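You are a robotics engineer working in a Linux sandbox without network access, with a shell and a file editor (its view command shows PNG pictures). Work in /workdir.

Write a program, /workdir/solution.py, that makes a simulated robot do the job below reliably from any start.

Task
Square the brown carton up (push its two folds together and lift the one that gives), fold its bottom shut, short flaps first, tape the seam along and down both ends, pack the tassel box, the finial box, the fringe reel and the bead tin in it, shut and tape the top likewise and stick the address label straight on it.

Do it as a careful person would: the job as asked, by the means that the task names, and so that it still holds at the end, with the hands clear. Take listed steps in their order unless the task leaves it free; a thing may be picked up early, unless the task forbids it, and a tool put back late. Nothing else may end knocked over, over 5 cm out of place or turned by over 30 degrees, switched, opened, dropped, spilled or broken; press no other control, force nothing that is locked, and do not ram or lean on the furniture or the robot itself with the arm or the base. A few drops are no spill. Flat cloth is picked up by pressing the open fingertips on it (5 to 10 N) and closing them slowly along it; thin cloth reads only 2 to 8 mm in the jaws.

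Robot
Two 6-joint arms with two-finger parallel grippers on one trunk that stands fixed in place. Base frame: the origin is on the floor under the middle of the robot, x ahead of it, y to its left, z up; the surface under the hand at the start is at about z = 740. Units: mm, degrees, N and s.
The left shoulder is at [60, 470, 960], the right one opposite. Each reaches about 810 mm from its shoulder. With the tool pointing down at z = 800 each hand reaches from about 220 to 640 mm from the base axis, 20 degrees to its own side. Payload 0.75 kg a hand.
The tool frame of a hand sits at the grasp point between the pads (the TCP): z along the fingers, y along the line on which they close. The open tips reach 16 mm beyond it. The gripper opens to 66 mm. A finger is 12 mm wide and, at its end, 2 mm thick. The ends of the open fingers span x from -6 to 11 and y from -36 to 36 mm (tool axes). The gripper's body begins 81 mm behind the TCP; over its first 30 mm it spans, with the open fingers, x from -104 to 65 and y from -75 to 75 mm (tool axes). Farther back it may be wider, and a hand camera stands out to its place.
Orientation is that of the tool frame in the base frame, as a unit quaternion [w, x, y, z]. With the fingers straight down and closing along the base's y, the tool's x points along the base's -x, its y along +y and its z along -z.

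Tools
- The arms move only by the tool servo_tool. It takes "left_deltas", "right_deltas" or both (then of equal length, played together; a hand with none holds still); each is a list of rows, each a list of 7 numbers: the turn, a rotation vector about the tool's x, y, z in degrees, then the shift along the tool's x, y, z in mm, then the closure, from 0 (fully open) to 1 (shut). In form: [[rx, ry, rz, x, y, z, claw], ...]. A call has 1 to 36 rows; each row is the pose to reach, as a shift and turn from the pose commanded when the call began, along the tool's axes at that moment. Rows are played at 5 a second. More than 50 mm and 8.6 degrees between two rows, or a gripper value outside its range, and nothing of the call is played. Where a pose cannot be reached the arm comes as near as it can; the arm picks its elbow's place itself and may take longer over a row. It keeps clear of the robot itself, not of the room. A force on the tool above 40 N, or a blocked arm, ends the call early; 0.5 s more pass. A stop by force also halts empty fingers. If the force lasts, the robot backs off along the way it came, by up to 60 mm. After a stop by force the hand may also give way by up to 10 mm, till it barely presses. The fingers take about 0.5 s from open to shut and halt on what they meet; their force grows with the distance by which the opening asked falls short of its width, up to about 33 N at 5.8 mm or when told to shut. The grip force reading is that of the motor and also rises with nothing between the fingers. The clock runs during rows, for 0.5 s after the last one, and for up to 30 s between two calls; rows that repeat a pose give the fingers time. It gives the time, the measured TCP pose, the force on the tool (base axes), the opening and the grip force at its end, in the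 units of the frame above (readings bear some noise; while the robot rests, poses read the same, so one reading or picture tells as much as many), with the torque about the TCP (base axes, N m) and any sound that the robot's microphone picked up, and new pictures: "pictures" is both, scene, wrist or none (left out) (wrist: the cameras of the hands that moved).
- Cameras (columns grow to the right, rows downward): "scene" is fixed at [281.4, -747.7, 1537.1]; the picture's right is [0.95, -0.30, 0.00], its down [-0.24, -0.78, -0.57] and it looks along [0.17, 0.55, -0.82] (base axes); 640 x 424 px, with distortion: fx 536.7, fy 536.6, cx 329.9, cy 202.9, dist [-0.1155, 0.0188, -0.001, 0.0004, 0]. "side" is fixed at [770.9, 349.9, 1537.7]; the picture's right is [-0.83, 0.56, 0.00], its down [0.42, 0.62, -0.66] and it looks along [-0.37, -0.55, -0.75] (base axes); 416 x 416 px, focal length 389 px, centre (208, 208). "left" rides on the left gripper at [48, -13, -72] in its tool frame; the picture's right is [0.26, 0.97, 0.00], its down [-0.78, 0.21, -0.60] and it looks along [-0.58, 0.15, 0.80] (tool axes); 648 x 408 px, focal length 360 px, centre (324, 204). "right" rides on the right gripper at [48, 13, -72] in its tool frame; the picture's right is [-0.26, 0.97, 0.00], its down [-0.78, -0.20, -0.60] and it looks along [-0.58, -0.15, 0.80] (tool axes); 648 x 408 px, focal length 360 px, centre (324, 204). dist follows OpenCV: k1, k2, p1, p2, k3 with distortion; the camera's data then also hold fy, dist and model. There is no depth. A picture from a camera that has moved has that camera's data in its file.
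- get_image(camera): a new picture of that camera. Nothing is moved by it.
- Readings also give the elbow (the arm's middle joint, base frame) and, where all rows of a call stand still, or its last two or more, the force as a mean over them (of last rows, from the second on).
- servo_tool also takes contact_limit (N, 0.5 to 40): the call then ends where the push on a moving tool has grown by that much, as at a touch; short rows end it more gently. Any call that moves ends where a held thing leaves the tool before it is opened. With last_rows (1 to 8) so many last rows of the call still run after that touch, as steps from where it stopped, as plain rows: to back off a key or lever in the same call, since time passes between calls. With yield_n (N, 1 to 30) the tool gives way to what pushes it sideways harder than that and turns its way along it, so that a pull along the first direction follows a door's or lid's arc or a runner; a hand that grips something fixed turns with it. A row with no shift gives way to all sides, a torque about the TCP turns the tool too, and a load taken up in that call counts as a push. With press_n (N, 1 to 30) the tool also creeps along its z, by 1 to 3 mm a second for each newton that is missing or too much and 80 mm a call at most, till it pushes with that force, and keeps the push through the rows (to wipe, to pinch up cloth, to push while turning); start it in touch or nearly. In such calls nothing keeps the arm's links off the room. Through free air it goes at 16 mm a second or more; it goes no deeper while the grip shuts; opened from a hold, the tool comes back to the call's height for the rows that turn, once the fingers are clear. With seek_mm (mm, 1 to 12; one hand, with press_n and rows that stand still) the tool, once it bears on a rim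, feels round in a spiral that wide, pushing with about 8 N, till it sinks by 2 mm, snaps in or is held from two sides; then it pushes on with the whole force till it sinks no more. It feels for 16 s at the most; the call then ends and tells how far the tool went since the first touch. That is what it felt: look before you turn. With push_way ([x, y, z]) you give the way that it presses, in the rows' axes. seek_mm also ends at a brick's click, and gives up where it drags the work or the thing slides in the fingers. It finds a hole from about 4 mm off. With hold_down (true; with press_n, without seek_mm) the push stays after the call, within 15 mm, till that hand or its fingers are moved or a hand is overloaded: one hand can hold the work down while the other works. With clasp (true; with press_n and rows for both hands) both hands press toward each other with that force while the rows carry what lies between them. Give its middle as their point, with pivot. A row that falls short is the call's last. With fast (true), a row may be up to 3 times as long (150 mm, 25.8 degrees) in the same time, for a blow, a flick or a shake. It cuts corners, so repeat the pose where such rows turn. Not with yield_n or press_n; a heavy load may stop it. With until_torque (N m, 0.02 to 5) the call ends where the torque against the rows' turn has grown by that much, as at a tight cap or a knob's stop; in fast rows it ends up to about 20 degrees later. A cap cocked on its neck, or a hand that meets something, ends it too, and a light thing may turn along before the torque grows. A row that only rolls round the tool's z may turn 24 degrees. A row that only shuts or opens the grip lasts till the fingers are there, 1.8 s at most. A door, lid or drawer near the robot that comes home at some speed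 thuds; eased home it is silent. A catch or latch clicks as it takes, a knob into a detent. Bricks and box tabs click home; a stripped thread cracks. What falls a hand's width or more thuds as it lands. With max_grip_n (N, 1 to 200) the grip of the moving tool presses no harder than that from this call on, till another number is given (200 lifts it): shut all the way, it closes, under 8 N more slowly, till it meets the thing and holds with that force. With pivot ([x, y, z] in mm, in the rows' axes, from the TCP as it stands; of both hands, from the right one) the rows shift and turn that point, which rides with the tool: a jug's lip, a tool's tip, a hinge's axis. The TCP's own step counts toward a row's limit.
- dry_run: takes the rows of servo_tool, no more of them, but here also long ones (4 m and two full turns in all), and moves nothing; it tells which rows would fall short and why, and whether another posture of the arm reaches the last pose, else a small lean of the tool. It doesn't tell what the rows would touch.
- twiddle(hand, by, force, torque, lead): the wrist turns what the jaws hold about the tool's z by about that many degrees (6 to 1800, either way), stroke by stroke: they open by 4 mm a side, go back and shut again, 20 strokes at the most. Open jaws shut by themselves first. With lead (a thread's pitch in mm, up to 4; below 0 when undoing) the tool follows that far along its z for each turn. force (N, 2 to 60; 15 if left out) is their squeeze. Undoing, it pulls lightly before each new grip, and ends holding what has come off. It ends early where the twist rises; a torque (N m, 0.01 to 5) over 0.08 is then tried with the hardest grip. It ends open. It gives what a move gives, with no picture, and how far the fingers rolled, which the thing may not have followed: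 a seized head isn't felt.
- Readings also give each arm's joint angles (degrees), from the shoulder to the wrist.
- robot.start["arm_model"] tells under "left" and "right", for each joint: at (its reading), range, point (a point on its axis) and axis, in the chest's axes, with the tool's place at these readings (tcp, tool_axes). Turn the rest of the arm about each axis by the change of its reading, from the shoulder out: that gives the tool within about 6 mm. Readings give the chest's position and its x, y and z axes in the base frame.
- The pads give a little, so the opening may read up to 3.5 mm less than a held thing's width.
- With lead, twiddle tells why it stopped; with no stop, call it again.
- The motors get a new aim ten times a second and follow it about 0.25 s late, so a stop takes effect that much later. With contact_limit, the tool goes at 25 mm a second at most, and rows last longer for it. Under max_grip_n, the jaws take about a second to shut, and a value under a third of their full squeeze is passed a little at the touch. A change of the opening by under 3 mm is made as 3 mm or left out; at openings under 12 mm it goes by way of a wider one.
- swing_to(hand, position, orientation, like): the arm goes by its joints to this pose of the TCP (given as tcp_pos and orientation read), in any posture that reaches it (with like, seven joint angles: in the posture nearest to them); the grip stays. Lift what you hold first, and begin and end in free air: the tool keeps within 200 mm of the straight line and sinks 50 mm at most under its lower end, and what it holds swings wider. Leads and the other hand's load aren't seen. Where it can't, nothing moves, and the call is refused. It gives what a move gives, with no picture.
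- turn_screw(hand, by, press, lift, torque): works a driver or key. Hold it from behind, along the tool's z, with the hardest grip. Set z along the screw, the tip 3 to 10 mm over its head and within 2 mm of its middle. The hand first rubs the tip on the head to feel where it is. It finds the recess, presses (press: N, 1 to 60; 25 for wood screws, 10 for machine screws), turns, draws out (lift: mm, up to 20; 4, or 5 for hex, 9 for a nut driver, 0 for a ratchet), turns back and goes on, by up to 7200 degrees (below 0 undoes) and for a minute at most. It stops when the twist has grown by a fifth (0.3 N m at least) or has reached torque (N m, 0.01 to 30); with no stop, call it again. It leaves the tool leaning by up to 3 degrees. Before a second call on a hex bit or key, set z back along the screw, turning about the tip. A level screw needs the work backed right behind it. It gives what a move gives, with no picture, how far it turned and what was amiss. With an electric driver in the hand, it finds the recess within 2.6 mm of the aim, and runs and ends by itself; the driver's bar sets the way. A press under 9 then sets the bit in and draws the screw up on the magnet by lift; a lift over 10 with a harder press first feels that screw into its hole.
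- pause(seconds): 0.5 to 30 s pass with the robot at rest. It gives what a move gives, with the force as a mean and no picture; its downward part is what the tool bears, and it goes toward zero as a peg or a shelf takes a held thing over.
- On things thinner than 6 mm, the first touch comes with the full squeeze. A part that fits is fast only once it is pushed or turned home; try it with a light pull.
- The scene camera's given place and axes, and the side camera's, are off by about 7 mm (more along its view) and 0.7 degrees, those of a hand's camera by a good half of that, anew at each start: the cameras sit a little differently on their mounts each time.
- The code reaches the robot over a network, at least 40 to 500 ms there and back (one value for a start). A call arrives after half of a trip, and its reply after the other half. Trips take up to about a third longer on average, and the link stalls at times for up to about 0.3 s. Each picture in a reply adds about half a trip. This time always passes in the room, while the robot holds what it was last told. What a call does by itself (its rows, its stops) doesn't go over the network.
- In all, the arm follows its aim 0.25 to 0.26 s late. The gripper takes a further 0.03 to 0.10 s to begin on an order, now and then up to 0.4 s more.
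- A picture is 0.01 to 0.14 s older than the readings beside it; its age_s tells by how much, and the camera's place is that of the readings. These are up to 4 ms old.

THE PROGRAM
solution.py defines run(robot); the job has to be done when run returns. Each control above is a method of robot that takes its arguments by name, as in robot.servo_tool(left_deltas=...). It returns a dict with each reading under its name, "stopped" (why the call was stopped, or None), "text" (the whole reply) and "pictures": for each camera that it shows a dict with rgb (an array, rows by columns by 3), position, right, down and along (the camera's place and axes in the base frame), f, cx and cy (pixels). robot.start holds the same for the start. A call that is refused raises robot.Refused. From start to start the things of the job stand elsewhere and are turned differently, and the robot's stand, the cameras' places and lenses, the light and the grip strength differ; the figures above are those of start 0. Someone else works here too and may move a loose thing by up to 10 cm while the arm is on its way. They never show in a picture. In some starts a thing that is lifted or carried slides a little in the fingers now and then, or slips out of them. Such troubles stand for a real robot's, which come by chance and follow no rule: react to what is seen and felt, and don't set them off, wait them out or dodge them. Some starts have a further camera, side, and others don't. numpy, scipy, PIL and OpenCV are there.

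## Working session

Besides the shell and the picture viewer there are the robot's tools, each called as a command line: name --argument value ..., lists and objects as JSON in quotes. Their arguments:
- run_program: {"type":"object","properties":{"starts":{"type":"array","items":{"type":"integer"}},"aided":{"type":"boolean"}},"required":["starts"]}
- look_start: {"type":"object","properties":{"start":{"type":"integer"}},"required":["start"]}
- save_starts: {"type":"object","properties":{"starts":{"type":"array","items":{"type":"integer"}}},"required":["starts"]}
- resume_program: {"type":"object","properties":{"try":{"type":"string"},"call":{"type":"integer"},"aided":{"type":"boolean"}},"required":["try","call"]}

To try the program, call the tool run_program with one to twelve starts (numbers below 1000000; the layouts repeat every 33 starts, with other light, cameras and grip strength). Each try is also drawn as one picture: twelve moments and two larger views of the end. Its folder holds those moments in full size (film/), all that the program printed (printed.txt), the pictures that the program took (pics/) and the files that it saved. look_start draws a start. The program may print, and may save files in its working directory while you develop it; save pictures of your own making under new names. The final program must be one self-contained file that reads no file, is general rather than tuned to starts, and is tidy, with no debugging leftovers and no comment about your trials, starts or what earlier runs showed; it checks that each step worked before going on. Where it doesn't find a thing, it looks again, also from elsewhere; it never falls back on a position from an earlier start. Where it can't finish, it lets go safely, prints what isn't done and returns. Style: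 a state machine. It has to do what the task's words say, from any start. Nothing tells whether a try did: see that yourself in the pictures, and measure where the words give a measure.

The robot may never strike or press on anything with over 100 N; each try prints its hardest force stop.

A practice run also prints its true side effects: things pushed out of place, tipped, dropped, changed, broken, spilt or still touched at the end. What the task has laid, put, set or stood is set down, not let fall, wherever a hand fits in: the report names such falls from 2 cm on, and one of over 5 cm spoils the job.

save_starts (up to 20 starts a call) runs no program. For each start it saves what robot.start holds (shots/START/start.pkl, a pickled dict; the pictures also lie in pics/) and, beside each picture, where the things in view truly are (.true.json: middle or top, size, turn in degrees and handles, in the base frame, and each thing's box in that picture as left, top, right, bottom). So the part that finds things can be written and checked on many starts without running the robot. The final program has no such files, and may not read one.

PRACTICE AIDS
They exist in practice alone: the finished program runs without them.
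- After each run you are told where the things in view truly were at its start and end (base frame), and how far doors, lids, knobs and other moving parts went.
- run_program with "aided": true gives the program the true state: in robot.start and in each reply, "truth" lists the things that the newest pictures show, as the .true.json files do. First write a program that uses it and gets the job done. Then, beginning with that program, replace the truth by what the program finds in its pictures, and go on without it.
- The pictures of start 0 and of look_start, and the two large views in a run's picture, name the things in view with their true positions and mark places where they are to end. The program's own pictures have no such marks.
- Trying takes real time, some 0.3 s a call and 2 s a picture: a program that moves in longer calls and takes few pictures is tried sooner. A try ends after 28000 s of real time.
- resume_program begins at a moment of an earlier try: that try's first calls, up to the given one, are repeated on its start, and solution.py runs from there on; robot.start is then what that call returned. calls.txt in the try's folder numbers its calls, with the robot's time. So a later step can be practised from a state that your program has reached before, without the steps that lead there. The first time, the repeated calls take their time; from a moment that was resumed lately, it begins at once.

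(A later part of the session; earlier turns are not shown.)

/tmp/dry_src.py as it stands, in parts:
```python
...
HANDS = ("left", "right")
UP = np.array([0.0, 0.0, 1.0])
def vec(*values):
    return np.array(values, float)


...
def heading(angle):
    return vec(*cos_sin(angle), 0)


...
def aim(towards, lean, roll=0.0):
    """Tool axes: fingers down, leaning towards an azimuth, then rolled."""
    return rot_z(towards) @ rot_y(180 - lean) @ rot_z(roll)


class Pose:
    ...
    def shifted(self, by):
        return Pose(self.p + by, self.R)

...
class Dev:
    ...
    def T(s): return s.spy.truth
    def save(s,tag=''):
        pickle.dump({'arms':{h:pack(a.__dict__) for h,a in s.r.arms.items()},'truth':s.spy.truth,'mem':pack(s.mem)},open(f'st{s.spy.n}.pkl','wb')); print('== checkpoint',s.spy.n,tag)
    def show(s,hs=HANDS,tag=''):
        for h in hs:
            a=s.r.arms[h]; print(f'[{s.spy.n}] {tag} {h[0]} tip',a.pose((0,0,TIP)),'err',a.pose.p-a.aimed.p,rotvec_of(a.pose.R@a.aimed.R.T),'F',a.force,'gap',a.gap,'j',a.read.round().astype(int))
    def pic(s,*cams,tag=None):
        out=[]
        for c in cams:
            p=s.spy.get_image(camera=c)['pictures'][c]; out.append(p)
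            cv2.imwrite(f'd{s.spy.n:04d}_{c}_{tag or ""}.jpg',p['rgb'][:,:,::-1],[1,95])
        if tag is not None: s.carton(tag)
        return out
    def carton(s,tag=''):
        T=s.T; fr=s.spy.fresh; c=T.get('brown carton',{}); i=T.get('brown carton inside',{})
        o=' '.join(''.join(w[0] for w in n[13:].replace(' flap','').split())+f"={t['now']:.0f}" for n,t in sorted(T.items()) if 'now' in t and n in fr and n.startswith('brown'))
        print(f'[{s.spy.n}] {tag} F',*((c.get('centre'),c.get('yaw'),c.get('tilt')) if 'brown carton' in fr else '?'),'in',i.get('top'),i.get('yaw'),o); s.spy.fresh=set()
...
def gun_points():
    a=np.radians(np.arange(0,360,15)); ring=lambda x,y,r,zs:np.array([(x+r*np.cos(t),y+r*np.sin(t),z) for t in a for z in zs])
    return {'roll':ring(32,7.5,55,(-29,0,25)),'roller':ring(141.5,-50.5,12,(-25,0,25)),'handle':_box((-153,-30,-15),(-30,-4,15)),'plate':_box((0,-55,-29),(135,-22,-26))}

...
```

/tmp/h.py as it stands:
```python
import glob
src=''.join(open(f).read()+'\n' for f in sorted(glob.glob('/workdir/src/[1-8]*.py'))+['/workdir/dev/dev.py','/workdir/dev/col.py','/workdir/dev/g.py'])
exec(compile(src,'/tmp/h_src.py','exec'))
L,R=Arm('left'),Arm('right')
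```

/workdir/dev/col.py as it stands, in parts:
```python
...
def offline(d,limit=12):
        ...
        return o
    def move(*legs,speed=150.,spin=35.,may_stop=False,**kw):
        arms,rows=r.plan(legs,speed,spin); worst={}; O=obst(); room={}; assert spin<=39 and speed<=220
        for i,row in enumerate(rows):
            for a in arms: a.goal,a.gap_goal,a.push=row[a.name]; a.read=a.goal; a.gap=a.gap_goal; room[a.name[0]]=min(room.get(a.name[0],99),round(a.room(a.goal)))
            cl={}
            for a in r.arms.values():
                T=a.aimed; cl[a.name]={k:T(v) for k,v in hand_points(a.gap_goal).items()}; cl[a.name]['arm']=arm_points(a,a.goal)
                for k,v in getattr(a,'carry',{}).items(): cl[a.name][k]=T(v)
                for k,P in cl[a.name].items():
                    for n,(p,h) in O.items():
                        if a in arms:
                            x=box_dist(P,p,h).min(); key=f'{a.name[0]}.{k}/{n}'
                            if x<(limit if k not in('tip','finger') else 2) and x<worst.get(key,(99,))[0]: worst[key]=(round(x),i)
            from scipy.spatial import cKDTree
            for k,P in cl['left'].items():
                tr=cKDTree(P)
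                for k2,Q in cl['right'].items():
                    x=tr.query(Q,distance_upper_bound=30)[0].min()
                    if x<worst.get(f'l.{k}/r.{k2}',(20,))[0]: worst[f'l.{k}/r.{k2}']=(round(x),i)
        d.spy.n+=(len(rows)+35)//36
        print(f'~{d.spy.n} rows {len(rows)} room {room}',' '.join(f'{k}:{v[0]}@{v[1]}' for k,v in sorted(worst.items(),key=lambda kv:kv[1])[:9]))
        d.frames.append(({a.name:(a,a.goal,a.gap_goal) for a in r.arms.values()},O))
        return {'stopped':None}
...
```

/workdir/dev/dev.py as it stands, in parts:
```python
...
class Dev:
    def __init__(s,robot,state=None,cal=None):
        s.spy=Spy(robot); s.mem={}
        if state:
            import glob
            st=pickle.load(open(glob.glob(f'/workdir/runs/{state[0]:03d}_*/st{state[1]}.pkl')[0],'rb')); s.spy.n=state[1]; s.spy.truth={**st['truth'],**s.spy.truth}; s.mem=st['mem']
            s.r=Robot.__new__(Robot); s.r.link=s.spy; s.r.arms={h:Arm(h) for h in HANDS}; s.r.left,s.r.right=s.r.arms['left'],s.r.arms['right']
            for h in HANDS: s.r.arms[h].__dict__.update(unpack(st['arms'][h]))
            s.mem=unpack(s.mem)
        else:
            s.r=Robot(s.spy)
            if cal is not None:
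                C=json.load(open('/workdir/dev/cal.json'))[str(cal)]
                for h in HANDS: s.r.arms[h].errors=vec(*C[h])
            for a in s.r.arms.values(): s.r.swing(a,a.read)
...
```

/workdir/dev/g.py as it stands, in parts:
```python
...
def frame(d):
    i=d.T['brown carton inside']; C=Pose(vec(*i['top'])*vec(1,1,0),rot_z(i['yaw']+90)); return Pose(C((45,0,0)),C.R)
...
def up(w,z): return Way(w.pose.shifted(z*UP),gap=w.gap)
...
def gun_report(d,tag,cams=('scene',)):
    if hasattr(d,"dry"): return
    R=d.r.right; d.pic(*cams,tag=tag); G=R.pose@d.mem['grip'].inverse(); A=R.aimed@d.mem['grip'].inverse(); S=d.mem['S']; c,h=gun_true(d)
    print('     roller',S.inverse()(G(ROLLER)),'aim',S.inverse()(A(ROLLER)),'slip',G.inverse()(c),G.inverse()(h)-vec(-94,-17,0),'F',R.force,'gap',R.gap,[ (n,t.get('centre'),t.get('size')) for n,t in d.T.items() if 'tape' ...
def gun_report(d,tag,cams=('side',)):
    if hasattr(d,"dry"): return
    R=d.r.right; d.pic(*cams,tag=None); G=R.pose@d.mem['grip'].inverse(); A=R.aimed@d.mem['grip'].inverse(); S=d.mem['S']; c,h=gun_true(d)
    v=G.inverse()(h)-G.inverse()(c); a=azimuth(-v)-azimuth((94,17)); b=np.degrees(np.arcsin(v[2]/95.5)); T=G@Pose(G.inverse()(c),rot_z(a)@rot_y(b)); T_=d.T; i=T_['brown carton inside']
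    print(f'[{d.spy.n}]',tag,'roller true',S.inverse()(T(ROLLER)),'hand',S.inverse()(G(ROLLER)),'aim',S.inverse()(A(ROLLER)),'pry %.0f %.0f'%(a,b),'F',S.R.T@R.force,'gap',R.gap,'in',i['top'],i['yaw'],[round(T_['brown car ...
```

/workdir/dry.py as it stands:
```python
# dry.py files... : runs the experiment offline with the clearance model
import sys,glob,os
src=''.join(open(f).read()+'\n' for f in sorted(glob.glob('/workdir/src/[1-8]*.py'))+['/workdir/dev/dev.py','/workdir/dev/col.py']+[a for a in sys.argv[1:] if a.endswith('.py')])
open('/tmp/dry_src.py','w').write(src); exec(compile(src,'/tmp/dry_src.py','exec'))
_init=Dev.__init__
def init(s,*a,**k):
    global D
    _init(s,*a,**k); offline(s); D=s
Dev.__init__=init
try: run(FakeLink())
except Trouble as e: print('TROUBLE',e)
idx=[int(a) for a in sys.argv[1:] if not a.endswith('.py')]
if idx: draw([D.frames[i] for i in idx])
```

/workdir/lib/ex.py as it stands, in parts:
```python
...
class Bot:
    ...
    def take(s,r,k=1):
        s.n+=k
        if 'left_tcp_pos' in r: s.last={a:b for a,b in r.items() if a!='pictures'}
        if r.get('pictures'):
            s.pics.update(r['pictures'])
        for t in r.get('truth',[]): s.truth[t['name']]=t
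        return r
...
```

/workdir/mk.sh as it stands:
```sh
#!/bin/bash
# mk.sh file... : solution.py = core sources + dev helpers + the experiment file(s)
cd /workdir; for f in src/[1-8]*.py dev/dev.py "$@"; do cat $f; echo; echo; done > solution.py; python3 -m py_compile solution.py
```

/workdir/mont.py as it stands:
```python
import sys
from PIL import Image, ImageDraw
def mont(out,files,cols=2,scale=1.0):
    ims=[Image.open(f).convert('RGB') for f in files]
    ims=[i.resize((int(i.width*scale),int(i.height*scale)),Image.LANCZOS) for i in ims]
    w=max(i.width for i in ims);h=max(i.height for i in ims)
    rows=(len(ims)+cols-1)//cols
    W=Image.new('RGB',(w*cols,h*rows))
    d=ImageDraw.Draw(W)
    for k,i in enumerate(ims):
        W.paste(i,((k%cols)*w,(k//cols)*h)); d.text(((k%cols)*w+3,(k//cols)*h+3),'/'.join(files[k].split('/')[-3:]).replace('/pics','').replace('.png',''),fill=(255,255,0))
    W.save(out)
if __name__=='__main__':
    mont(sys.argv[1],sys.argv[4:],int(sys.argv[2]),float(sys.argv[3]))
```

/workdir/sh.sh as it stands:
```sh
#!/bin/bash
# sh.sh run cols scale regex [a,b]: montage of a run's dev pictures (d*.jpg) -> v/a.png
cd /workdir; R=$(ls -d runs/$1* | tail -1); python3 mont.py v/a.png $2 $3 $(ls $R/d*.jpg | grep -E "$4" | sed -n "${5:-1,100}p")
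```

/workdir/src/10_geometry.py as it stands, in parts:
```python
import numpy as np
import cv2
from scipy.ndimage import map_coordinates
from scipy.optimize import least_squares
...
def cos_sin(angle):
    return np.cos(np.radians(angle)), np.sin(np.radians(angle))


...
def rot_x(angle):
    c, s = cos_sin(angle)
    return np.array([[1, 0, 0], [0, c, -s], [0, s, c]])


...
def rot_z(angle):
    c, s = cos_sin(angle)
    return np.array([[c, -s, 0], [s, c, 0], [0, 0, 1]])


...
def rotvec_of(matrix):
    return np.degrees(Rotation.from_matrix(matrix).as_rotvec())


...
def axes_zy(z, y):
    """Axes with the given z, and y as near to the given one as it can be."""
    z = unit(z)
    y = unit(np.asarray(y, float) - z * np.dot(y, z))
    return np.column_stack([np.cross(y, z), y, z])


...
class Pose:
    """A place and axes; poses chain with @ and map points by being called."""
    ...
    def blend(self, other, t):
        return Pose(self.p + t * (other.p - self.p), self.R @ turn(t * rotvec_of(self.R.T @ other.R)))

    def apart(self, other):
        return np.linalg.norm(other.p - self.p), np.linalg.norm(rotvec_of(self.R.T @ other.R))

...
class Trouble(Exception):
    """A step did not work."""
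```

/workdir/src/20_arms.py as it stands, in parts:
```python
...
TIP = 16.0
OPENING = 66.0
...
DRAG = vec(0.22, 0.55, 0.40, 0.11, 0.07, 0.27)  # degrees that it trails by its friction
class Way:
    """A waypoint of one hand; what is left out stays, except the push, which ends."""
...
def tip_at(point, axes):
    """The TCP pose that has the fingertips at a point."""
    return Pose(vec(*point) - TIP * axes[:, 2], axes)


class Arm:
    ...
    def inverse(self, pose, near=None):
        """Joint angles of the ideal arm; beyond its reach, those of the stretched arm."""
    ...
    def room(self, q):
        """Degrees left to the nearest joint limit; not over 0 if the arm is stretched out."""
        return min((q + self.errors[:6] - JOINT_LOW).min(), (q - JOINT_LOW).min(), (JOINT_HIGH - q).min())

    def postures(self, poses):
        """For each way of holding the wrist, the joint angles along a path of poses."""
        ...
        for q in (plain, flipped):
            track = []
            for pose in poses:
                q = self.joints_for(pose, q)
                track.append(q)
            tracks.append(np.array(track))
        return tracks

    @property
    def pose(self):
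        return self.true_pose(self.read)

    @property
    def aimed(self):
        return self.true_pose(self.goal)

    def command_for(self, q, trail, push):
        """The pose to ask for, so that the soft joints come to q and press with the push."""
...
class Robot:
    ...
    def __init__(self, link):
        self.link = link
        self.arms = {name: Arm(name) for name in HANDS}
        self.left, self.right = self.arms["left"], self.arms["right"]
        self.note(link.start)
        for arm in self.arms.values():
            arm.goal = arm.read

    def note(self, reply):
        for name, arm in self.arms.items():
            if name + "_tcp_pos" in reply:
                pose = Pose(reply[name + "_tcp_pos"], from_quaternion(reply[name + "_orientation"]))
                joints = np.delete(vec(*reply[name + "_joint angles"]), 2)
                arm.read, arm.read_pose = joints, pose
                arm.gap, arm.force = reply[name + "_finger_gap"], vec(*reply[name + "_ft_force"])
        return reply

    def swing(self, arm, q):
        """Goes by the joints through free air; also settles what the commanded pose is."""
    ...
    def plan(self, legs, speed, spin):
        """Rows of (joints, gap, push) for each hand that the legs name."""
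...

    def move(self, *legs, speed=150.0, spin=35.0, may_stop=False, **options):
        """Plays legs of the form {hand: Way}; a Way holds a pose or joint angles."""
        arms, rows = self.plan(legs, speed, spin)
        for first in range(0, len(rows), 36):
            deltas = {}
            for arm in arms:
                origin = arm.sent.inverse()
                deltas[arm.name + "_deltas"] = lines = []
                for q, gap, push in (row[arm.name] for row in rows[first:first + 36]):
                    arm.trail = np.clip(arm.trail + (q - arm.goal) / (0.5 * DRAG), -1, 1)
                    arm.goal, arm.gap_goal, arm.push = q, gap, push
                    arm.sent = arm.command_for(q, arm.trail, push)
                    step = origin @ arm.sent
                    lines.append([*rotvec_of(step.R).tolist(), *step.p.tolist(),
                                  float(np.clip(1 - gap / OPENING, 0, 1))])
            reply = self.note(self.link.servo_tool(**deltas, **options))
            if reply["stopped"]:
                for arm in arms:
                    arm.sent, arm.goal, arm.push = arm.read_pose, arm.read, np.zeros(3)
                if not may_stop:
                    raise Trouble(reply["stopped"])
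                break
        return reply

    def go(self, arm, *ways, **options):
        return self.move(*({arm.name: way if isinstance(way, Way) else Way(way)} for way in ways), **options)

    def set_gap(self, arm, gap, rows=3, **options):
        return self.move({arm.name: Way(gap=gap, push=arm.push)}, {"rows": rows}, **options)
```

```bash
cd /workdir; python3 - <<'EOF'
s=open('src/20_arms.py').read()
a=s.index('    def move(self'); b=s.index('    def go(self')
new='''    def commands(self, arms, rows):
        """The poses and gaps to ask for, in steps that one row of the servo can take."""
        steps, before = [], {arm.name: (arm.sent, arm.gap_goal) for arm in arms}
        for row in rows:
            after = {}
            for arm in arms:
                q, gap, push = row[arm.name]
                arm.trail = np.clip(arm.trail + (q - arm.goal) / (0.5 * DRAG), -1, 1)
                arm.goal, arm.gap_goal, arm.push = q, gap, push
                after[arm.name] = (arm.command_for(q, arm.trail, push), gap)
            shift, angle = np.max([before[name][0].apart(after[name][0]) for name in after], axis=0)
            count = int(max(shift / 48, angle / 8.3)) + 1
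            steps += [{name: (before[name][0].blend(pose, (i + 1) / count), gap) for name, (pose, gap) in after.items()}
                      for i in range(count)]
            before = after
        return steps

    def move(self, *legs, speed=200.0, spin=37.0, may_stop=False, **options):
        """Plays legs of the form {hand: Way}; a Way holds a pose or joint angles."""
        arms, rows = self.plan(legs, speed, spin)
        steps = self.commands(arms, rows)
        for first in range(0, len(steps), 36):
            deltas = {}
            for arm in arms:
                origin = arm.sent.inverse()
                deltas[arm.name + "_deltas"] = lines = []
                for arm.sent, gap in (step[arm.name] for step in steps[first:first + 36]):
                    delta = origin @ arm.sent
                    lines.append([*rotvec_of(delta.R).tolist(), *delta.p.tolist(),
                                  float(np.clip(1 - gap / OPENING, 0, 1))])
            reply = self.note(self.link.servo_tool(**deltas, **options))
            if reply["stopped"]:
                for arm in arms:
                    arm.sent, arm.goal, arm.push, arm.gap_goal = arm.read_pose, arm.read, np.zeros(3), gap
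                if not may_stop:
                    raise Trouble(reply["stopped"])
                break
        return reply

'''
new=new.replace('''                    arm.sent, arm.goal, arm.push, arm.gap_goal = arm.read_pose, arm.read, np.zeros(3), gap
''','''                    arm.sent, arm.goal, arm.push = arm.read_pose, arm.read, np.zeros(3)
                    arm.gap_goal = OPENING * (1 - deltas[arm.name + "_deltas"][-1][-1])
''')
s=s[:a]+new+s[b:]
s=s.replace('''        return reply

    def swing''','''        self.heard += re.findall(r"\\w+", " ".join(re.findall(r"heard: (.*)", reply["text"])))
        return reply

    def swing''').replace('''        self.note(link.start)
''','''        self.heard = []
        self.note(link.start)
''')
open('src/20_arms.py','w').write(s)
s=open('src/10_geometry.py').read()
s=s.replace('import numpy as np\nimport cv2\n','import re\n\nimport cv2\nimport numpy as np\n')
open('src/10_geometry.py','w').write(s)
s=open('dev/dev.py').read()
s=s.replace("s.r.link=s.spy;","s.r.link=s.spy; s.r.heard=[];")
open('dev/dev.py','w').write(s)
s=open('dev/col.py').read()
s=s.replace("speed=150.,spin=35.","speed=200.,spin=37.").replace("room[a.name[0]]=min(room.get(a.name[0],99),round(a.room(a.goal)))","room[a.name[0]]=min(room.get(a.name[0],99),round(a.room(a.goal))); room[a.name[0]+'5']=min(room.get(a.name[0]+'5',99),round(abs(a.goal[4])))")
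open('dev/col.py','w').write(s)
EOF
cat > /tmp/m3.py <<'EOF'
exec(open('/tmp/h.py').read())
# flip feasibility
def K_of(C,az,z,ang): return Pose((*C,z),rot_z(az)@rot_x(ang))
def clw(K,s,beta,flip):
    c,sn=cos_sin(beta); return K@tip_at((s*124,0,0),axes_zy((-s*c,0,sn),(0,flip,0)))
for az in (90,105,122):
  for C in ((400,-165),):
    for arm,s in ((L,1),(R,-1)):
      for d in (1,-1):
        ang=180+d*np.linspace(0,180,13); beta=np.linspace(15,-22,13)
        P=[clw(K_of(C,az,900,a),s,b,-s) for a,b in zip(ang,beta)]
        for t in arm.postures(P):
            print(az,arm.name,d,'room %.0f'%min(arm.room(q) for q in t),'x',P[0].R[2,0].round(1),P[-1].R[2,0].round(1),*[t[i,3:].round() for i in (0,6,12)])
EOF
python3 /tmp/m3.py
```

```text
90 left 1 room 25 x 1.0 -0.9 [ -72.  -50. -133.] [-52. -63. -61.] [-82. -44.  57.]
90 left 1 room -62 x 1.0 -0.9 [108.  50.  47.] [128.  63. 119.] [ 98.  44. 237.]
90 left -1 room -128 x 1.0 -0.9 [ -72.  -50. -133.] [ -61.  -67. -234.] [ -82.  -44. -303.]
90 left -1 room 23 x 1.0 -0.9 [108.  50.  47.] [119.  67. -54.] [  98.   44. -123.]
90 right 1 room -44 x 1.0 -0.9 [78. 80. 33.] [ 88.  91. 112.] [ 74.  74. 219.]
90 right 1 room 13 x 1.0 -0.9 [-102.  -80. -147.] [-92. -91. -68.] [-106.  -74.   39.]
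90 right -1 room 32 x 1.0 -0.9 [78. 80. 33.] [ 82.  94. -64.] [  74.   74. -141.]
90 right -1 room -146 x 1.0 -0.9 [-102.  -80. -147.] [ -98.  -94. -244.] [-106.  -74. -321.]
105 left 1 room 19 x 1.0 -0.9 [ -38.  -40. -156.] [-22. -60. -79.] [-48. -30.  35.]
105 left 1 room -40 x 1.0 -0.9 [142.  40.  24.] [158.  60. 101.] [132.  30. 215.]
105 left -1 room -150 x 1.0 -0.9 [ -38.  -40. -156.] [ -34.  -62. -252.] [ -48.  -30. -325.]
105 left -1 room 18 x 1.0 -0.9 [142.  40.  24.] [146.  62. -72.] [ 132.   30. -145.]
105 right 1 room -50 x 1.0 -0.9 [67. 91. 41.] [ 78.  99. 124.] [ 63.  86. 225.]
105 right 1 room 4 x 1.0 -0.9 [-113.  -91. -139.] [-102.  -99.  -56.] [-117.  -86.   45.]
105 right -1 room 22 x 1.0 -0.9 [67. 91. 41.] [ 73. 103. -53.] [  63.   86. -135.]
105 right -1 room -140 x 1.0 -0.9 [-113.  -91. -139.] [-107. -103. -233.] [-117.  -86. -315.]
122 left 1 room -174 x 1.0 -0.9 [ 12. -37. 173.] [ 15. -60. 263.] [ 15. -25. 349.]
122 left 1 room -5 x 1.0 -0.9 [-168.   37.   -7.] [-165.   60.   83.] [-165.   25.  169.]
122 left -1 room 2 x 1.0 -0.9 [ 12. -37. 173.] [  2. -60.  89.] [ 15. -25. -11.]
122 left -1 room -16 x 1.0 -0.9 [-168.   37.   -7.] [-178.   60.  -91.] [-165.   25. -191.]
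122 right 1 room -56 x 1.0 -0.9 [ 61. 105.  50.] [ 72. 111. 137.] [ 56. 101. 231.]
122 right 1 room -10 x 1.0 -0.9 [-119. -105. -130.] [-108. -111.  -43.] [-124. -101.   51.]
122 right -1 room 8 x 1.0 -0.9 [ 61. 105.  50.] [ 70. 116. -40.] [  56.  101. -129.]
122 right -1 room -134 x 1.0 -0.9 [-119. -105. -130.] [-110. -116. -220.] [-124. -101. -309.]
```

```bash
cd /workdir; python3 - <<'EOF'
s=open('src/20_arms.py').read()
s=s.replace('''    def go(self, arm''','''    def travel(self, **paths):
        """Takes each hand through free air to the start of its path, in a posture that suits the whole path."""
        leg = {}
        for name, poses in paths.items():
            arm = self.arms[name]
            q = arm.best_track([way.pose if isinstance(way, Way) else way for way in poses])[0]
            if q[4] * arm.goal[4] > 0 and min(abs(q[4]), abs(arm.goal[4])) > 8:
                leg[name] = Way(q, gap=getattr(poses[0], "gap", None))
            else:
                self.swing(arm, q)
                leg[name] = Way(gap=getattr(poses[0], "gap", None))
        self.move(leg)

    def go(self, arm''')
s=s.replace('''    @property
    def pose(self):''','''    def track_room(self, track):
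        """Degrees left to the limits along a track; a wrist that rolls fast counts as a limit."""
        jerk = np.abs(np.diff(track[:, 3], prepend=track[0, 3])).max()
        return min(min(self.room(q) for q in track), 100 - jerk)

    def best_track(self, poses):
        """The roomier posture; of two with room enough, the nearer."""
        return max(self.postures(poses), key=lambda t: min(self.track_room(t), 20) - np.abs(t[0] - self.goal).max() / 100)

    @property
    def pose(self):''')
open('src/20_arms.py','w').write(s)
EOF
cat > src/40_carton.py <<'EOF'
# ---------------------------------------------------------------- handling the carton
# The carton's frame: origin amid the walls, x to the left wall, y to the back wall, z to the top.
# The seam's frame: origin amid the upper opening at the long flaps' hinges, x along the seam, z up.

LENGTH, WIDTH, CARD, FLAP = 240.0, 170.0, 3.5, 85.0  # inside measures; the card's thickness
LONG_HINGE, SHORT_HINGE = 51.0, 47.0  # from the walls' middle
CLASP = 14.0  # N


def seam_of(carton):
    return Pose(carton.p + LONG_HINGE * UP, rot_z(carton.yaw))


def raised(way, by):
    return Way(way.pose.shifted(by * UP), gap=way.gap)


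def clasp_way(carton, side, pitch, roll, out=0.0, push=0.0, offset=(0, 0), gap=OPENING):
    """Fingertips on an end wall (side 1 is the left one), pitched towards the carton's top."""
    c, s = cos_sin(pitch)
    axes = axes_zy((-side * c, 0, s), (0, 1, 0)) @ rot_z(roll)
    point = (side * (LENGTH / 2 + CARD + 6 * abs(s) + out), *offset)
    return Way(carton @ tip_at(point, axes), gap=gap, push=-side * push * carton.R[:, 0])


def flap_way(seam, inward, angle, radius, axes, off, gap, push=0.0, along=0.0):
    """Fingertips on the outside of the flap that folds towards the azimuth `inward` of the seam's frame."""
    n = heading(inward)
    hinge = -n * LENGTH / 2 + (SHORT_HINGE - LONG_HINGE) * UP if inward % 180 == 0 else -n * WIDTH / 2
    c, s = cos_sin(angle)
    outward = s * UP - c * n
    point = hinge + radius * (s * n + c * UP) + (CARD + off) * outward + vec(along, 0, 0)
    return Way(seam @ tip_at(point, axes), gap=gap, push=-push * seam.R @ outward)


def play(robot, legs, **options):
    """Travels to the first leg and plays the others."""
    robot.travel(**{name: [leg[name] for leg in legs if name in leg] for name in HANDS if name in legs[0]})
    return robot.move(*legs[1:], **options)


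def fold_short_flaps(robot, seam):
    """Bends both short flaps right down inside, so that they spring back to about level."""
    def both(angle, off=None, push=1.0):
        lean = np.interp(angle, (60, 90, 168), (35, 30, 1))
        off = np.interp(angle, (60, 168), (3, 6)) if off is None else off
        push *= np.interp(angle, (0, 25, 110, 168), (0, 3, 4, 7))
        return {"left": flap_way(seam, 180, angle, 50, aim(180, lean), off, 20, push),
                "right": flap_way(seam, 0, angle, 50, aim(0, lean, 180), off, 20, push)}

    above = {name: raised(way, 75) for name, way in both(0, 35).items()}
    down = [both(angle) for angle in (*range(0, 166, 15), 168)]
    robot.travel(**{name: [above[name], *(leg[name] for leg in down)] for name in HANDS})
    robot.move(both(0, 20))
    robot.move(*down, speed=50, spin=20)
    robot.move(*(both(angle, push=0) for angle in range(150, 44, -15)),
               {name: raised(way, 70) for name, way in both(45).items()}, speed=90)


def long_ways(seam, angle, off=4.0, push=0.0):
    return {"left": flap_way(seam, 90, angle, 65, aim(155, 55), off, 0, push),
            "right": flap_way(seam, -90, angle, 65, aim(-25, 55), off, 0, push)}


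def hold_way(seam, height, gap, push=0.0):
    """The left fingertips astride the seam, on both long flaps."""
    return Way(seam @ tip_at((50, 0, height + 7), aim(180, 40)), gap=gap, push=-push * UP)


def fold_long_flaps(robot, seam):
    """Folds both long flaps at once; then the left hand alone holds them down."""
    above = {name: raised(way, 60) for name, way in long_ways(seam, 0, 25).items()}
    down = [long_ways(seam, angle, push=min(0.45 * angle, 9)) for angle in (0, 10, 20, 30, 45, 60, 75, 90)]
    robot.travel(left=[above["left"], *(leg["left"] for leg in down), hold_way(seam, 0, 34)],
                 right=[above["right"], *(leg["right"] for leg in down)])
    robot.move(long_ways(seam, 0, 15))
    robot.move(*down, speed=45)
    robot.go(robot.left, long_ways(seam, 70, push=5)["left"], long_ways(seam, 45)["left"], long_ways(seam, 30)["left"],
             hold_way(seam, 70, OPENING), speed=90)
    robot.go(robot.left, hold_way(seam, 45, OPENING), hold_way(seam, 20, 50, 5), hold_way(seam, 0, 34, 10), speed=50)
    robot.move({"left": hold_way(seam, 0, 34, 22), "right": long_ways(seam, 90)["right"], "rows": 4},
               {"right": Way(long_ways(seam, 90)["right"].pose.shifted(seam.R @ vec(-70, 30, 100)))})
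EOF
cat > src/50_tape.py <<'EOF'
# ---------------------------------------------------------------- the tape gun
# The gun's frame, as it lies on its side: x to the nose, z up.

ROLLER = vec(141.5, -50.5, 0)
ROLLER_RADIUS = 12.0
GUN_GRIP = tip_at((-42, -17, -11), aim(0, 36, 180))
GUN_WEIGHT = 4.5


def take_gun(robot, gun):
    arm, grip = robot.right, gun @ GUN_GRIP
    robot.travel(right=[Way(grip.shifted(150 * UP), gap=OPENING), grip])
    robot.go(arm, grip)
    robot.set_gap(arm, 0, rows=5)
    arm.load, arm.point = (GUN_WEIGHT, GUN_GRIP.inverse()((10, 0, 0))), GUN_GRIP.inverse()(ROLLER)
    robot.go(arm, grip.shifted(330 * UP))


def roller_way(seam, x, z, tilt, normal=0.0, press=0.0, pull=0.0):
    """The roller's axis at x, z from the middle of the shut face, the handle `tilt` over the way it goes."""
    c, s = cos_sin(tilt)
    axes = np.array([[-c, -s, 0], [0, 0, 1], [-s, c, 0]])
    gun = Pose(vec(x, 0, z + CARD / 2) - axes @ ROLLER, axes)
    c, s = cos_sin(normal)
    return Way(seam @ gun @ GUN_GRIP, push=seam.R @ (press * vec(c, 0, -s) + pull * vec(s, 0, c)))
EOF
cat > dev/e3.py <<'EOF'
def setK(d,K,**fl): d.mem.update(K=K,th=90,held=0,fl=fl)
def run(robot):
    d=Dev(robot,state=(29,155)); r=d.r; L,R=r.left,r.right; L.point=vec(0,0,TIP); R.point=vec(0,0,TIP)
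    up_=lambda C,az,z=876: Pose((*C,z),rot_z(az)@rot_x(180))
    K=up_((400,-96),94); setK(d,K,lb=88,rb=88); K2=up_((390,-118),126)
    def tw(K,**k): return {'left':clasp_way(K,1,15,0,**k),'right':clasp_way(K,-1,15,0,**k)}
    r.move({h:Way(r.arms[h].aimed.shifted(vec(0,-60*r.arms[h].side,80))) for h in HANDS})
    lift=40*UP
    r.travel(**{h:[tw(K.shifted(170*UP),out=70)[h],tw(K)[h],tw(K.blend(K2,.5))[h],tw(K2)[h]] for h in HANDS})
    r.move(tw(K,out=25)); d.mem['held']=1
    r.move(tw(K),tw(K,push=14),speed=40)
    r.move(*[tw(K.blend(K2,t).shifted(lift),push=14) for t in (0,.33,.66,1)],speed=80,spin=25)
    r.move(tw(K2,push=14),tw(K2,out=25),speed=40); setK(d,K2,lb=88,rb=88)
    r.move(tw(K2.shifted(200*UP),out=50)); d.pic('side',tag='moved'); d.save()
    if not hasattr(d,'dry'):
        i=d.T['brown carton inside']; K2=up_(i['top'][:2],i['yaw']+180)
    S=d.mem['S']=seam_of(K2); setK(d,K2,lb=88,rb=88); d.mem['held']=1
    fold_long_flaps(r,S); d.pic('side',tag='held'); d.save(); setK(d,K2,lb=90,rb=90,fb=90,bb=90)
    take_gun(r,Pose((459,-533,769),rot_z(5))); d.mem['grip']=GUN_GRIP; d.show(['right'])
    if hasattr(d,'dry'): R.carry={k:GUN_GRIP.inverse()(v) for k,v in gun_points().items()}
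    w=lambda *a:roller_way(S,*a)
    path=[w(-175,60,95),w(-160,-55,95),w(-136,0,95),w(0,12,70),w(110,12,45),w(136,-70,38)]
    r.travel(right=path); r.go(R,path[1]); gun_report(d,'ready',('side','right')); d.save()
EOF
sed -i '/^ROLLER=/d' dev/g.py; python3 dry.py dev/g.py dev/e3.py | cut -c1-200
```

```text
~156 rows 3 room {'l': 48, 'l5': 58, 'r': 50, 'r5': 65} 
~157 rows 23 room {'l': 49, 'l5': 2} 
~158 rows 25 room {'l': 49, 'l5': 54, 'r': 38, 'r5': 77} 
~159 rows 5 room {'l': 37, 'l5': 54, 'r': 39, 'r5': 76} 
~160 rows 5 room {'l': 36, 'l5': 54, 'r': 39, 'r5': 74} 
~161 rows 12 room {'l': 38, 'l5': 39, 'r': 22, 'r5': 74} 
~162 rows 9 room {'l': 41, 'l5': 41, 'r': 15, 'r5': 99} l.cam/platform:3@8
~163 rows 6 room {'l': 49, 'l5': 17, 'r': 8, 'r5': 99} 
~164 rows 8 room {'l': 35, 'l5': 0} 
~165 rows 25 room {'l': 35, 'l5': 51, 'r': 10, 'r5': 69} 
~166 rows 2 room {'l': 34, 'l5': 42, 'r': 54, 'r5': 62} 
~167 rows 16 room {'l': 33, 'l5': 29, 'r': 55, 'r5': 58} 
~168 rows 10 room {'l': 34, 'l5': 30} 
~169 rows 8 room {'l': 40, 'l5': 34} 
~170 rows 8 room {'l': 40, 'l5': 34, 'r': 51, 'r5': 58} 
~171 rows 30 room {'r': 35, 'r5': 1} 
~172 rows 1 room {'r': 35, 'r5': 26} 
~173 rows 4 room {'r': 13, 'r5': 17} 
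~174 rows 6 room {'r': 13, 'r5': 25} 
~175 rows 9 room {'r': 13, 'r5': 17} 
   j [ -22  -22  112 -162  -60  -32]
~176 rows 31 room {'r': 19, 'r5': 1} 
~177 rows 1 room {'r': 74, 'r5': 47} 
~178 rows 3 room {'r': 68, 'r5': 28} 
```

```bash
cd /workdir; sed -i "s/clasp_way(K,1,15,0/clasp_way(K,1,25,0/; s/clasp_way(K,-1,15,0/clasp_way(K,-1,25,0/" dev/e3.py; python3 dry.py dev/g.py dev/e3.py | cut -c1-200 | head -12; ./mk.sh dev/g.py dev/e3.py
```

```text
~156 rows 3 room {'l': 48, 'l5': 58, 'r': 50, 'r5': 65} 
~157 rows 24 room {'l': 53, 'l5': 2} 
~158 rows 25 room {'l': 53, 'l5': 51, 'r': 42, 'r5': 77} 
~159 rows 5 room {'l': 42, 'l5': 45, 'r': 45, 'r5': 68} 
~160 rows 5 room {'l': 40, 'l5': 43, 'r': 45, 'r5': 66} 
~161 rows 12 room {'l': 42, 'l5': 22, 'r': 26, 'r5': 66} 
~162 rows 9 room {'l': 46, 'l5': 24, 'r': 20, 'r5': 95} 
~163 rows 6 room {'l': 53, 'l5': 12, 'r': 8, 'r5': 99} 
~164 rows 11 room {'l': 35, 'l5': 2} 
~165 rows 24 room {'l': 35, 'l5': 51, 'r': 10, 'r5': 69} 
~166 rows 2 room {'l': 34, 'l5': 42, 'r': 54, 'r5': 62} 
~167 rows 16 room {'l': 33, 'l5': 29, 'r': 55, 'r5': 58} 
```

resume_program --try "029_start18" --call 155 --aided true

```text
start 18: the program crashed; ended at 375 s after 23 calls; force stops 0; side effects: order back is still touched; order back bottom is still touched; order gun is still touched; picture: runs/038_start18/film.png
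truly, at the start (base frame, mm): brown carton middle [435.0, -115.0, 742.0], turned -90.0 degrees; tassel box middle [305.0, 103.0, 755.0], turned 164.0 degrees; brown carton inside top [390.0, -115.0, 828.0], turned -90.0 degrees; finial box middle [437.0, 223.0, 757.0], turned -154.0 degrees; fringe reel middle [431.0, 52.0, 759.0], turned 13.0 degrees; bead tin middle [343.0, 252.0, 757.0], turned -142.0 degrees; address label middle [540.0, 130.0, 815.0], turned -90.0 degrees; brown carton front bottom flap middle [341.0, -115.0, 742.0], turned to 0.0 degrees (shut 90.0, open 0.0); brown carton left wall middle [435.0, -80.0, 749.0], turned to 2.0 degrees (shut 90.0, open 0.0); brown carton left bottom flap middle [345.0, -80.0, 749.0], turned to 0.0 degrees (shut 90.0, open 0.0); brown carton back wall middle [435.0, -285.0, 752.0], turned to 178.0 degrees (shut 90.0, open 0.0); brown carton back bottom flap middle [341.0, -285.0, 752.0], turned to 0.0 degrees (shut 90.0, open 0.0); brown carton left top flap middle [525.0, -80.0, 749.0], turned to 0.0 degrees (shut 90.0, open 0.0); brown carton front top flap middle [529.0, -115.0, 742.0], turned to 0.0 degrees (shut 90.0, open 0.0); brown carton back top flap middle [529.0, -285.0, 752.0], turned to 0.0 degrees (shut 90.0, open 0.0); label feeder middle [566.0, 130.0, 777.0], turned -90.0 degrees
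truly, at the end (base frame, mm): brown carton middle [283.0, -241.0, 876.0], turned -28.0 degrees; tassel box middle [300.0, 361.0, 755.0], turned -180.0 degrees; brown carton inside top [324.0, -164.0, 921.0], turned -28.0 degrees; finial box middle [437.0, 223.0, 757.0], turned -154.0 degrees; fringe reel middle [416.0, 369.0, 759.0], turned 60.0 degrees; bead tin middle [343.0, 252.0, 757.0], turned -142.0 degrees; address label middle [540.0, 130.0, 815.0], turned -90.0 degrees; brown carton back bottom flap middle [361.0, -105.0, 967.0], turned to 22.7 degrees (shut 90.0, open 0.0); brown carton back wall middle [369.0, -90.0, 876.0], turned to 92.1 degrees (shut 90.0, open 0.0); red tape gun middle [458.0, -531.0, 1095.0], turned 5.0 degrees; brown carton left bottom flap middle [256.0, -131.0, 924.0], turned to 88.8 degrees (shut 90.0, open 0.0); brown carton right bottom flap middle [397.0, -201.0, 925.0], turned to 88.1 degrees (shut 90.0, open 0.0); brown carton left wall middle [218.0, -109.0, 876.0], turned to 87.9 degrees (shut 90.0, open 0.0); brown carton back top flap middle [370.0, -89.0, 783.0], turned to -1.9 degrees (shut 90.0, open 0.0); brown carton front bottom flap middle [299.0, -212.0, 955.0], turned to 49.3 degrees (shut 90.0, open 0.0); brown carton right wall middle [434.0, -222.0, 876.0], turned to 87.9 degrees (shut 90.0, open 0.0)
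truly, parts that move: brown carton front bottom flap turns from 90 (shut) to 0 (open) degrees: 0 at the start, -1.4 to 90.3 on the way, 49.3 at the end; brown carton left wall turns from 90 (shut) to 0 (open) degrees: 2 at the start, 2 to 90.5 on the way, 87.9 at the end; brown carton left bottom flap turns from 90 (shut) to 0 (open) degrees: 0 at the start, 0 to 90 on the way, 88.8 at the end; brown carton back wall turns from 90 (shut) to 0 (open) degrees: 178 at the start, 89.5 to 178 on the way, 92.1 at the end; brown carton back bottom flap turns from 90 (shut) to 0 (open) degrees: 0 at the start, -1.4 to 35.4 on the way, 22.7 at the end; brown carton left top flap turns from 90 (shut) to 0 (open) degrees: 0 at the start, 0 to 0 on the way, -0 at the end; brown carton front top flap turns from 90 (shut) to 0 (open) degrees: 0 at the start, -0.1 to 6.6 on the way, 6.6 at the end; brown carton back top flap turns from 90 (shut) to 0 (open) degrees: 0 at the start, -1.9 to 1.7 on the way, -1.9 at the end
[164] moved F [321.0, -165.0, 876.0] -51.0 90 in [389.0, -111.0, 921.0] -51.0 bb=-1 bw=92 fb=-1 lb=84 lt=-0 lw=88 rb=88 rt=0 rw=88
== checkpoint 164 
[172] held F [284.0, -241.0, 876.0] -28.0 90 in [324.0, -164.0, 921.0] -28.0 bb=23 bt=-2 bw=92 fb=49 lb=89 lt=-0 lw=88 rb=88 rw=88
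== checkpoint 172 
[177]  r tip [ 417.5 -551.9 1084.7] err [-1.1  1.6 -3.3] [ 0.3  0.  -0. ] F [-0.2 -0.2 -9.8] gap 21.8 j [ -22  -22  113 -162  -60  -32]
Traceback (most recent call last):
  File "solution.py", line 284, in swing
    reply = self.link.swing_to(hand=arm.name, position=pose.p.tolist(), orientation=to_quaternion(pose.R),
  File "solution.py", line 509, in f
    s.n+=1; r=getattr(s.r,k)(**kw); s.see(r); s.last=r
              ~~~~~~~~~~~~~~^^^^^^
Refused: it found no way there; nothing moved

During handling of the above exception, another exception occurred:

Traceback (most recent call last):
  File "solution.py", line 622, in run
    r.travel(right=path); r.go(R,path[1]); gun_report(d,'ready',('side','right')); d.save()
    ~~~~~~~~^^^^^^^^^^^^
  File "solution.py", line 376, in travel
    self.swing(arm, q)
    ~~~~~~~~~~^^^^^^^^
  File "solution.py", line 287, in swing
    raise Trouble(f"the {arm.name} arm cannot swing: {why}")
<run_path>.Trouble: the right arm cannot swing: it found no way there; nothing moved
```

```bash
cd /workdir; ./sh.sh 038 4 0.9 .
```

```text
(no output)
```

View /workdir/v/a.png

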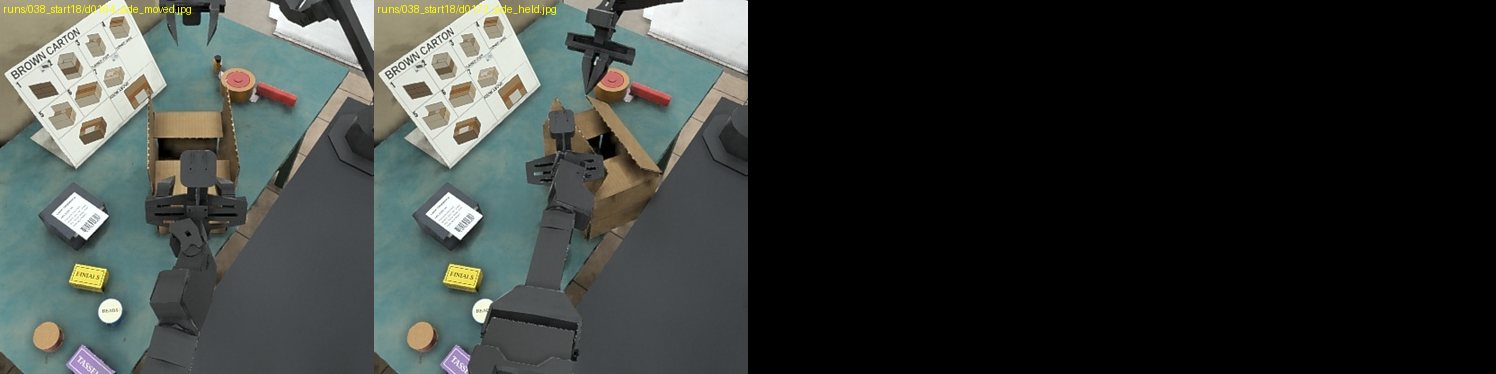

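```bash
cd /workdir; ls runs/038_start18/film; tail -24 runs/038_start18/calls.txt | tr '\n' ';'; python3 mont.py v/a.png 3 0.8 $(ls runs/038_start18/film/*.png | awk 'NR==1||NR>=4' | head -9)
```

```text
00_320s.png
01_320s.png
02_337s.png
03_337s.png
04_337s.png
05_355s.png
06_355s.png
07_375s.png
08_375s.png
09_375s.png
10_375s.png
11_375s.png
154 319.9 s servo_tool;155 320.1 s get_image;156 321.4 s servo_tool;157 324.9 s swing_to;158 330.5 s servo_tool;159 332.1 s servo_tool;160 333.8 s servo_tool;161 336.8 s servo_tool;162 339.3 s servo_tool;163 341.1 s servo_tool;164 341.2 s get_image;165 343.5 s swing_to;166 349.5 s servo_tool;167 350.6 s servo_tool;168 354.6 s servo_tool;169 357.4 s servo_tool;170 360.0 s servo_tool;171 362.2 s servo_tool;172 362.4 s get_image;173 367.0 s swing_to;174 368.7 s servo_tool;175 370.2 s servo_tool;176 372.4 s servo_tool;177 374.9 s servo_tool;
```

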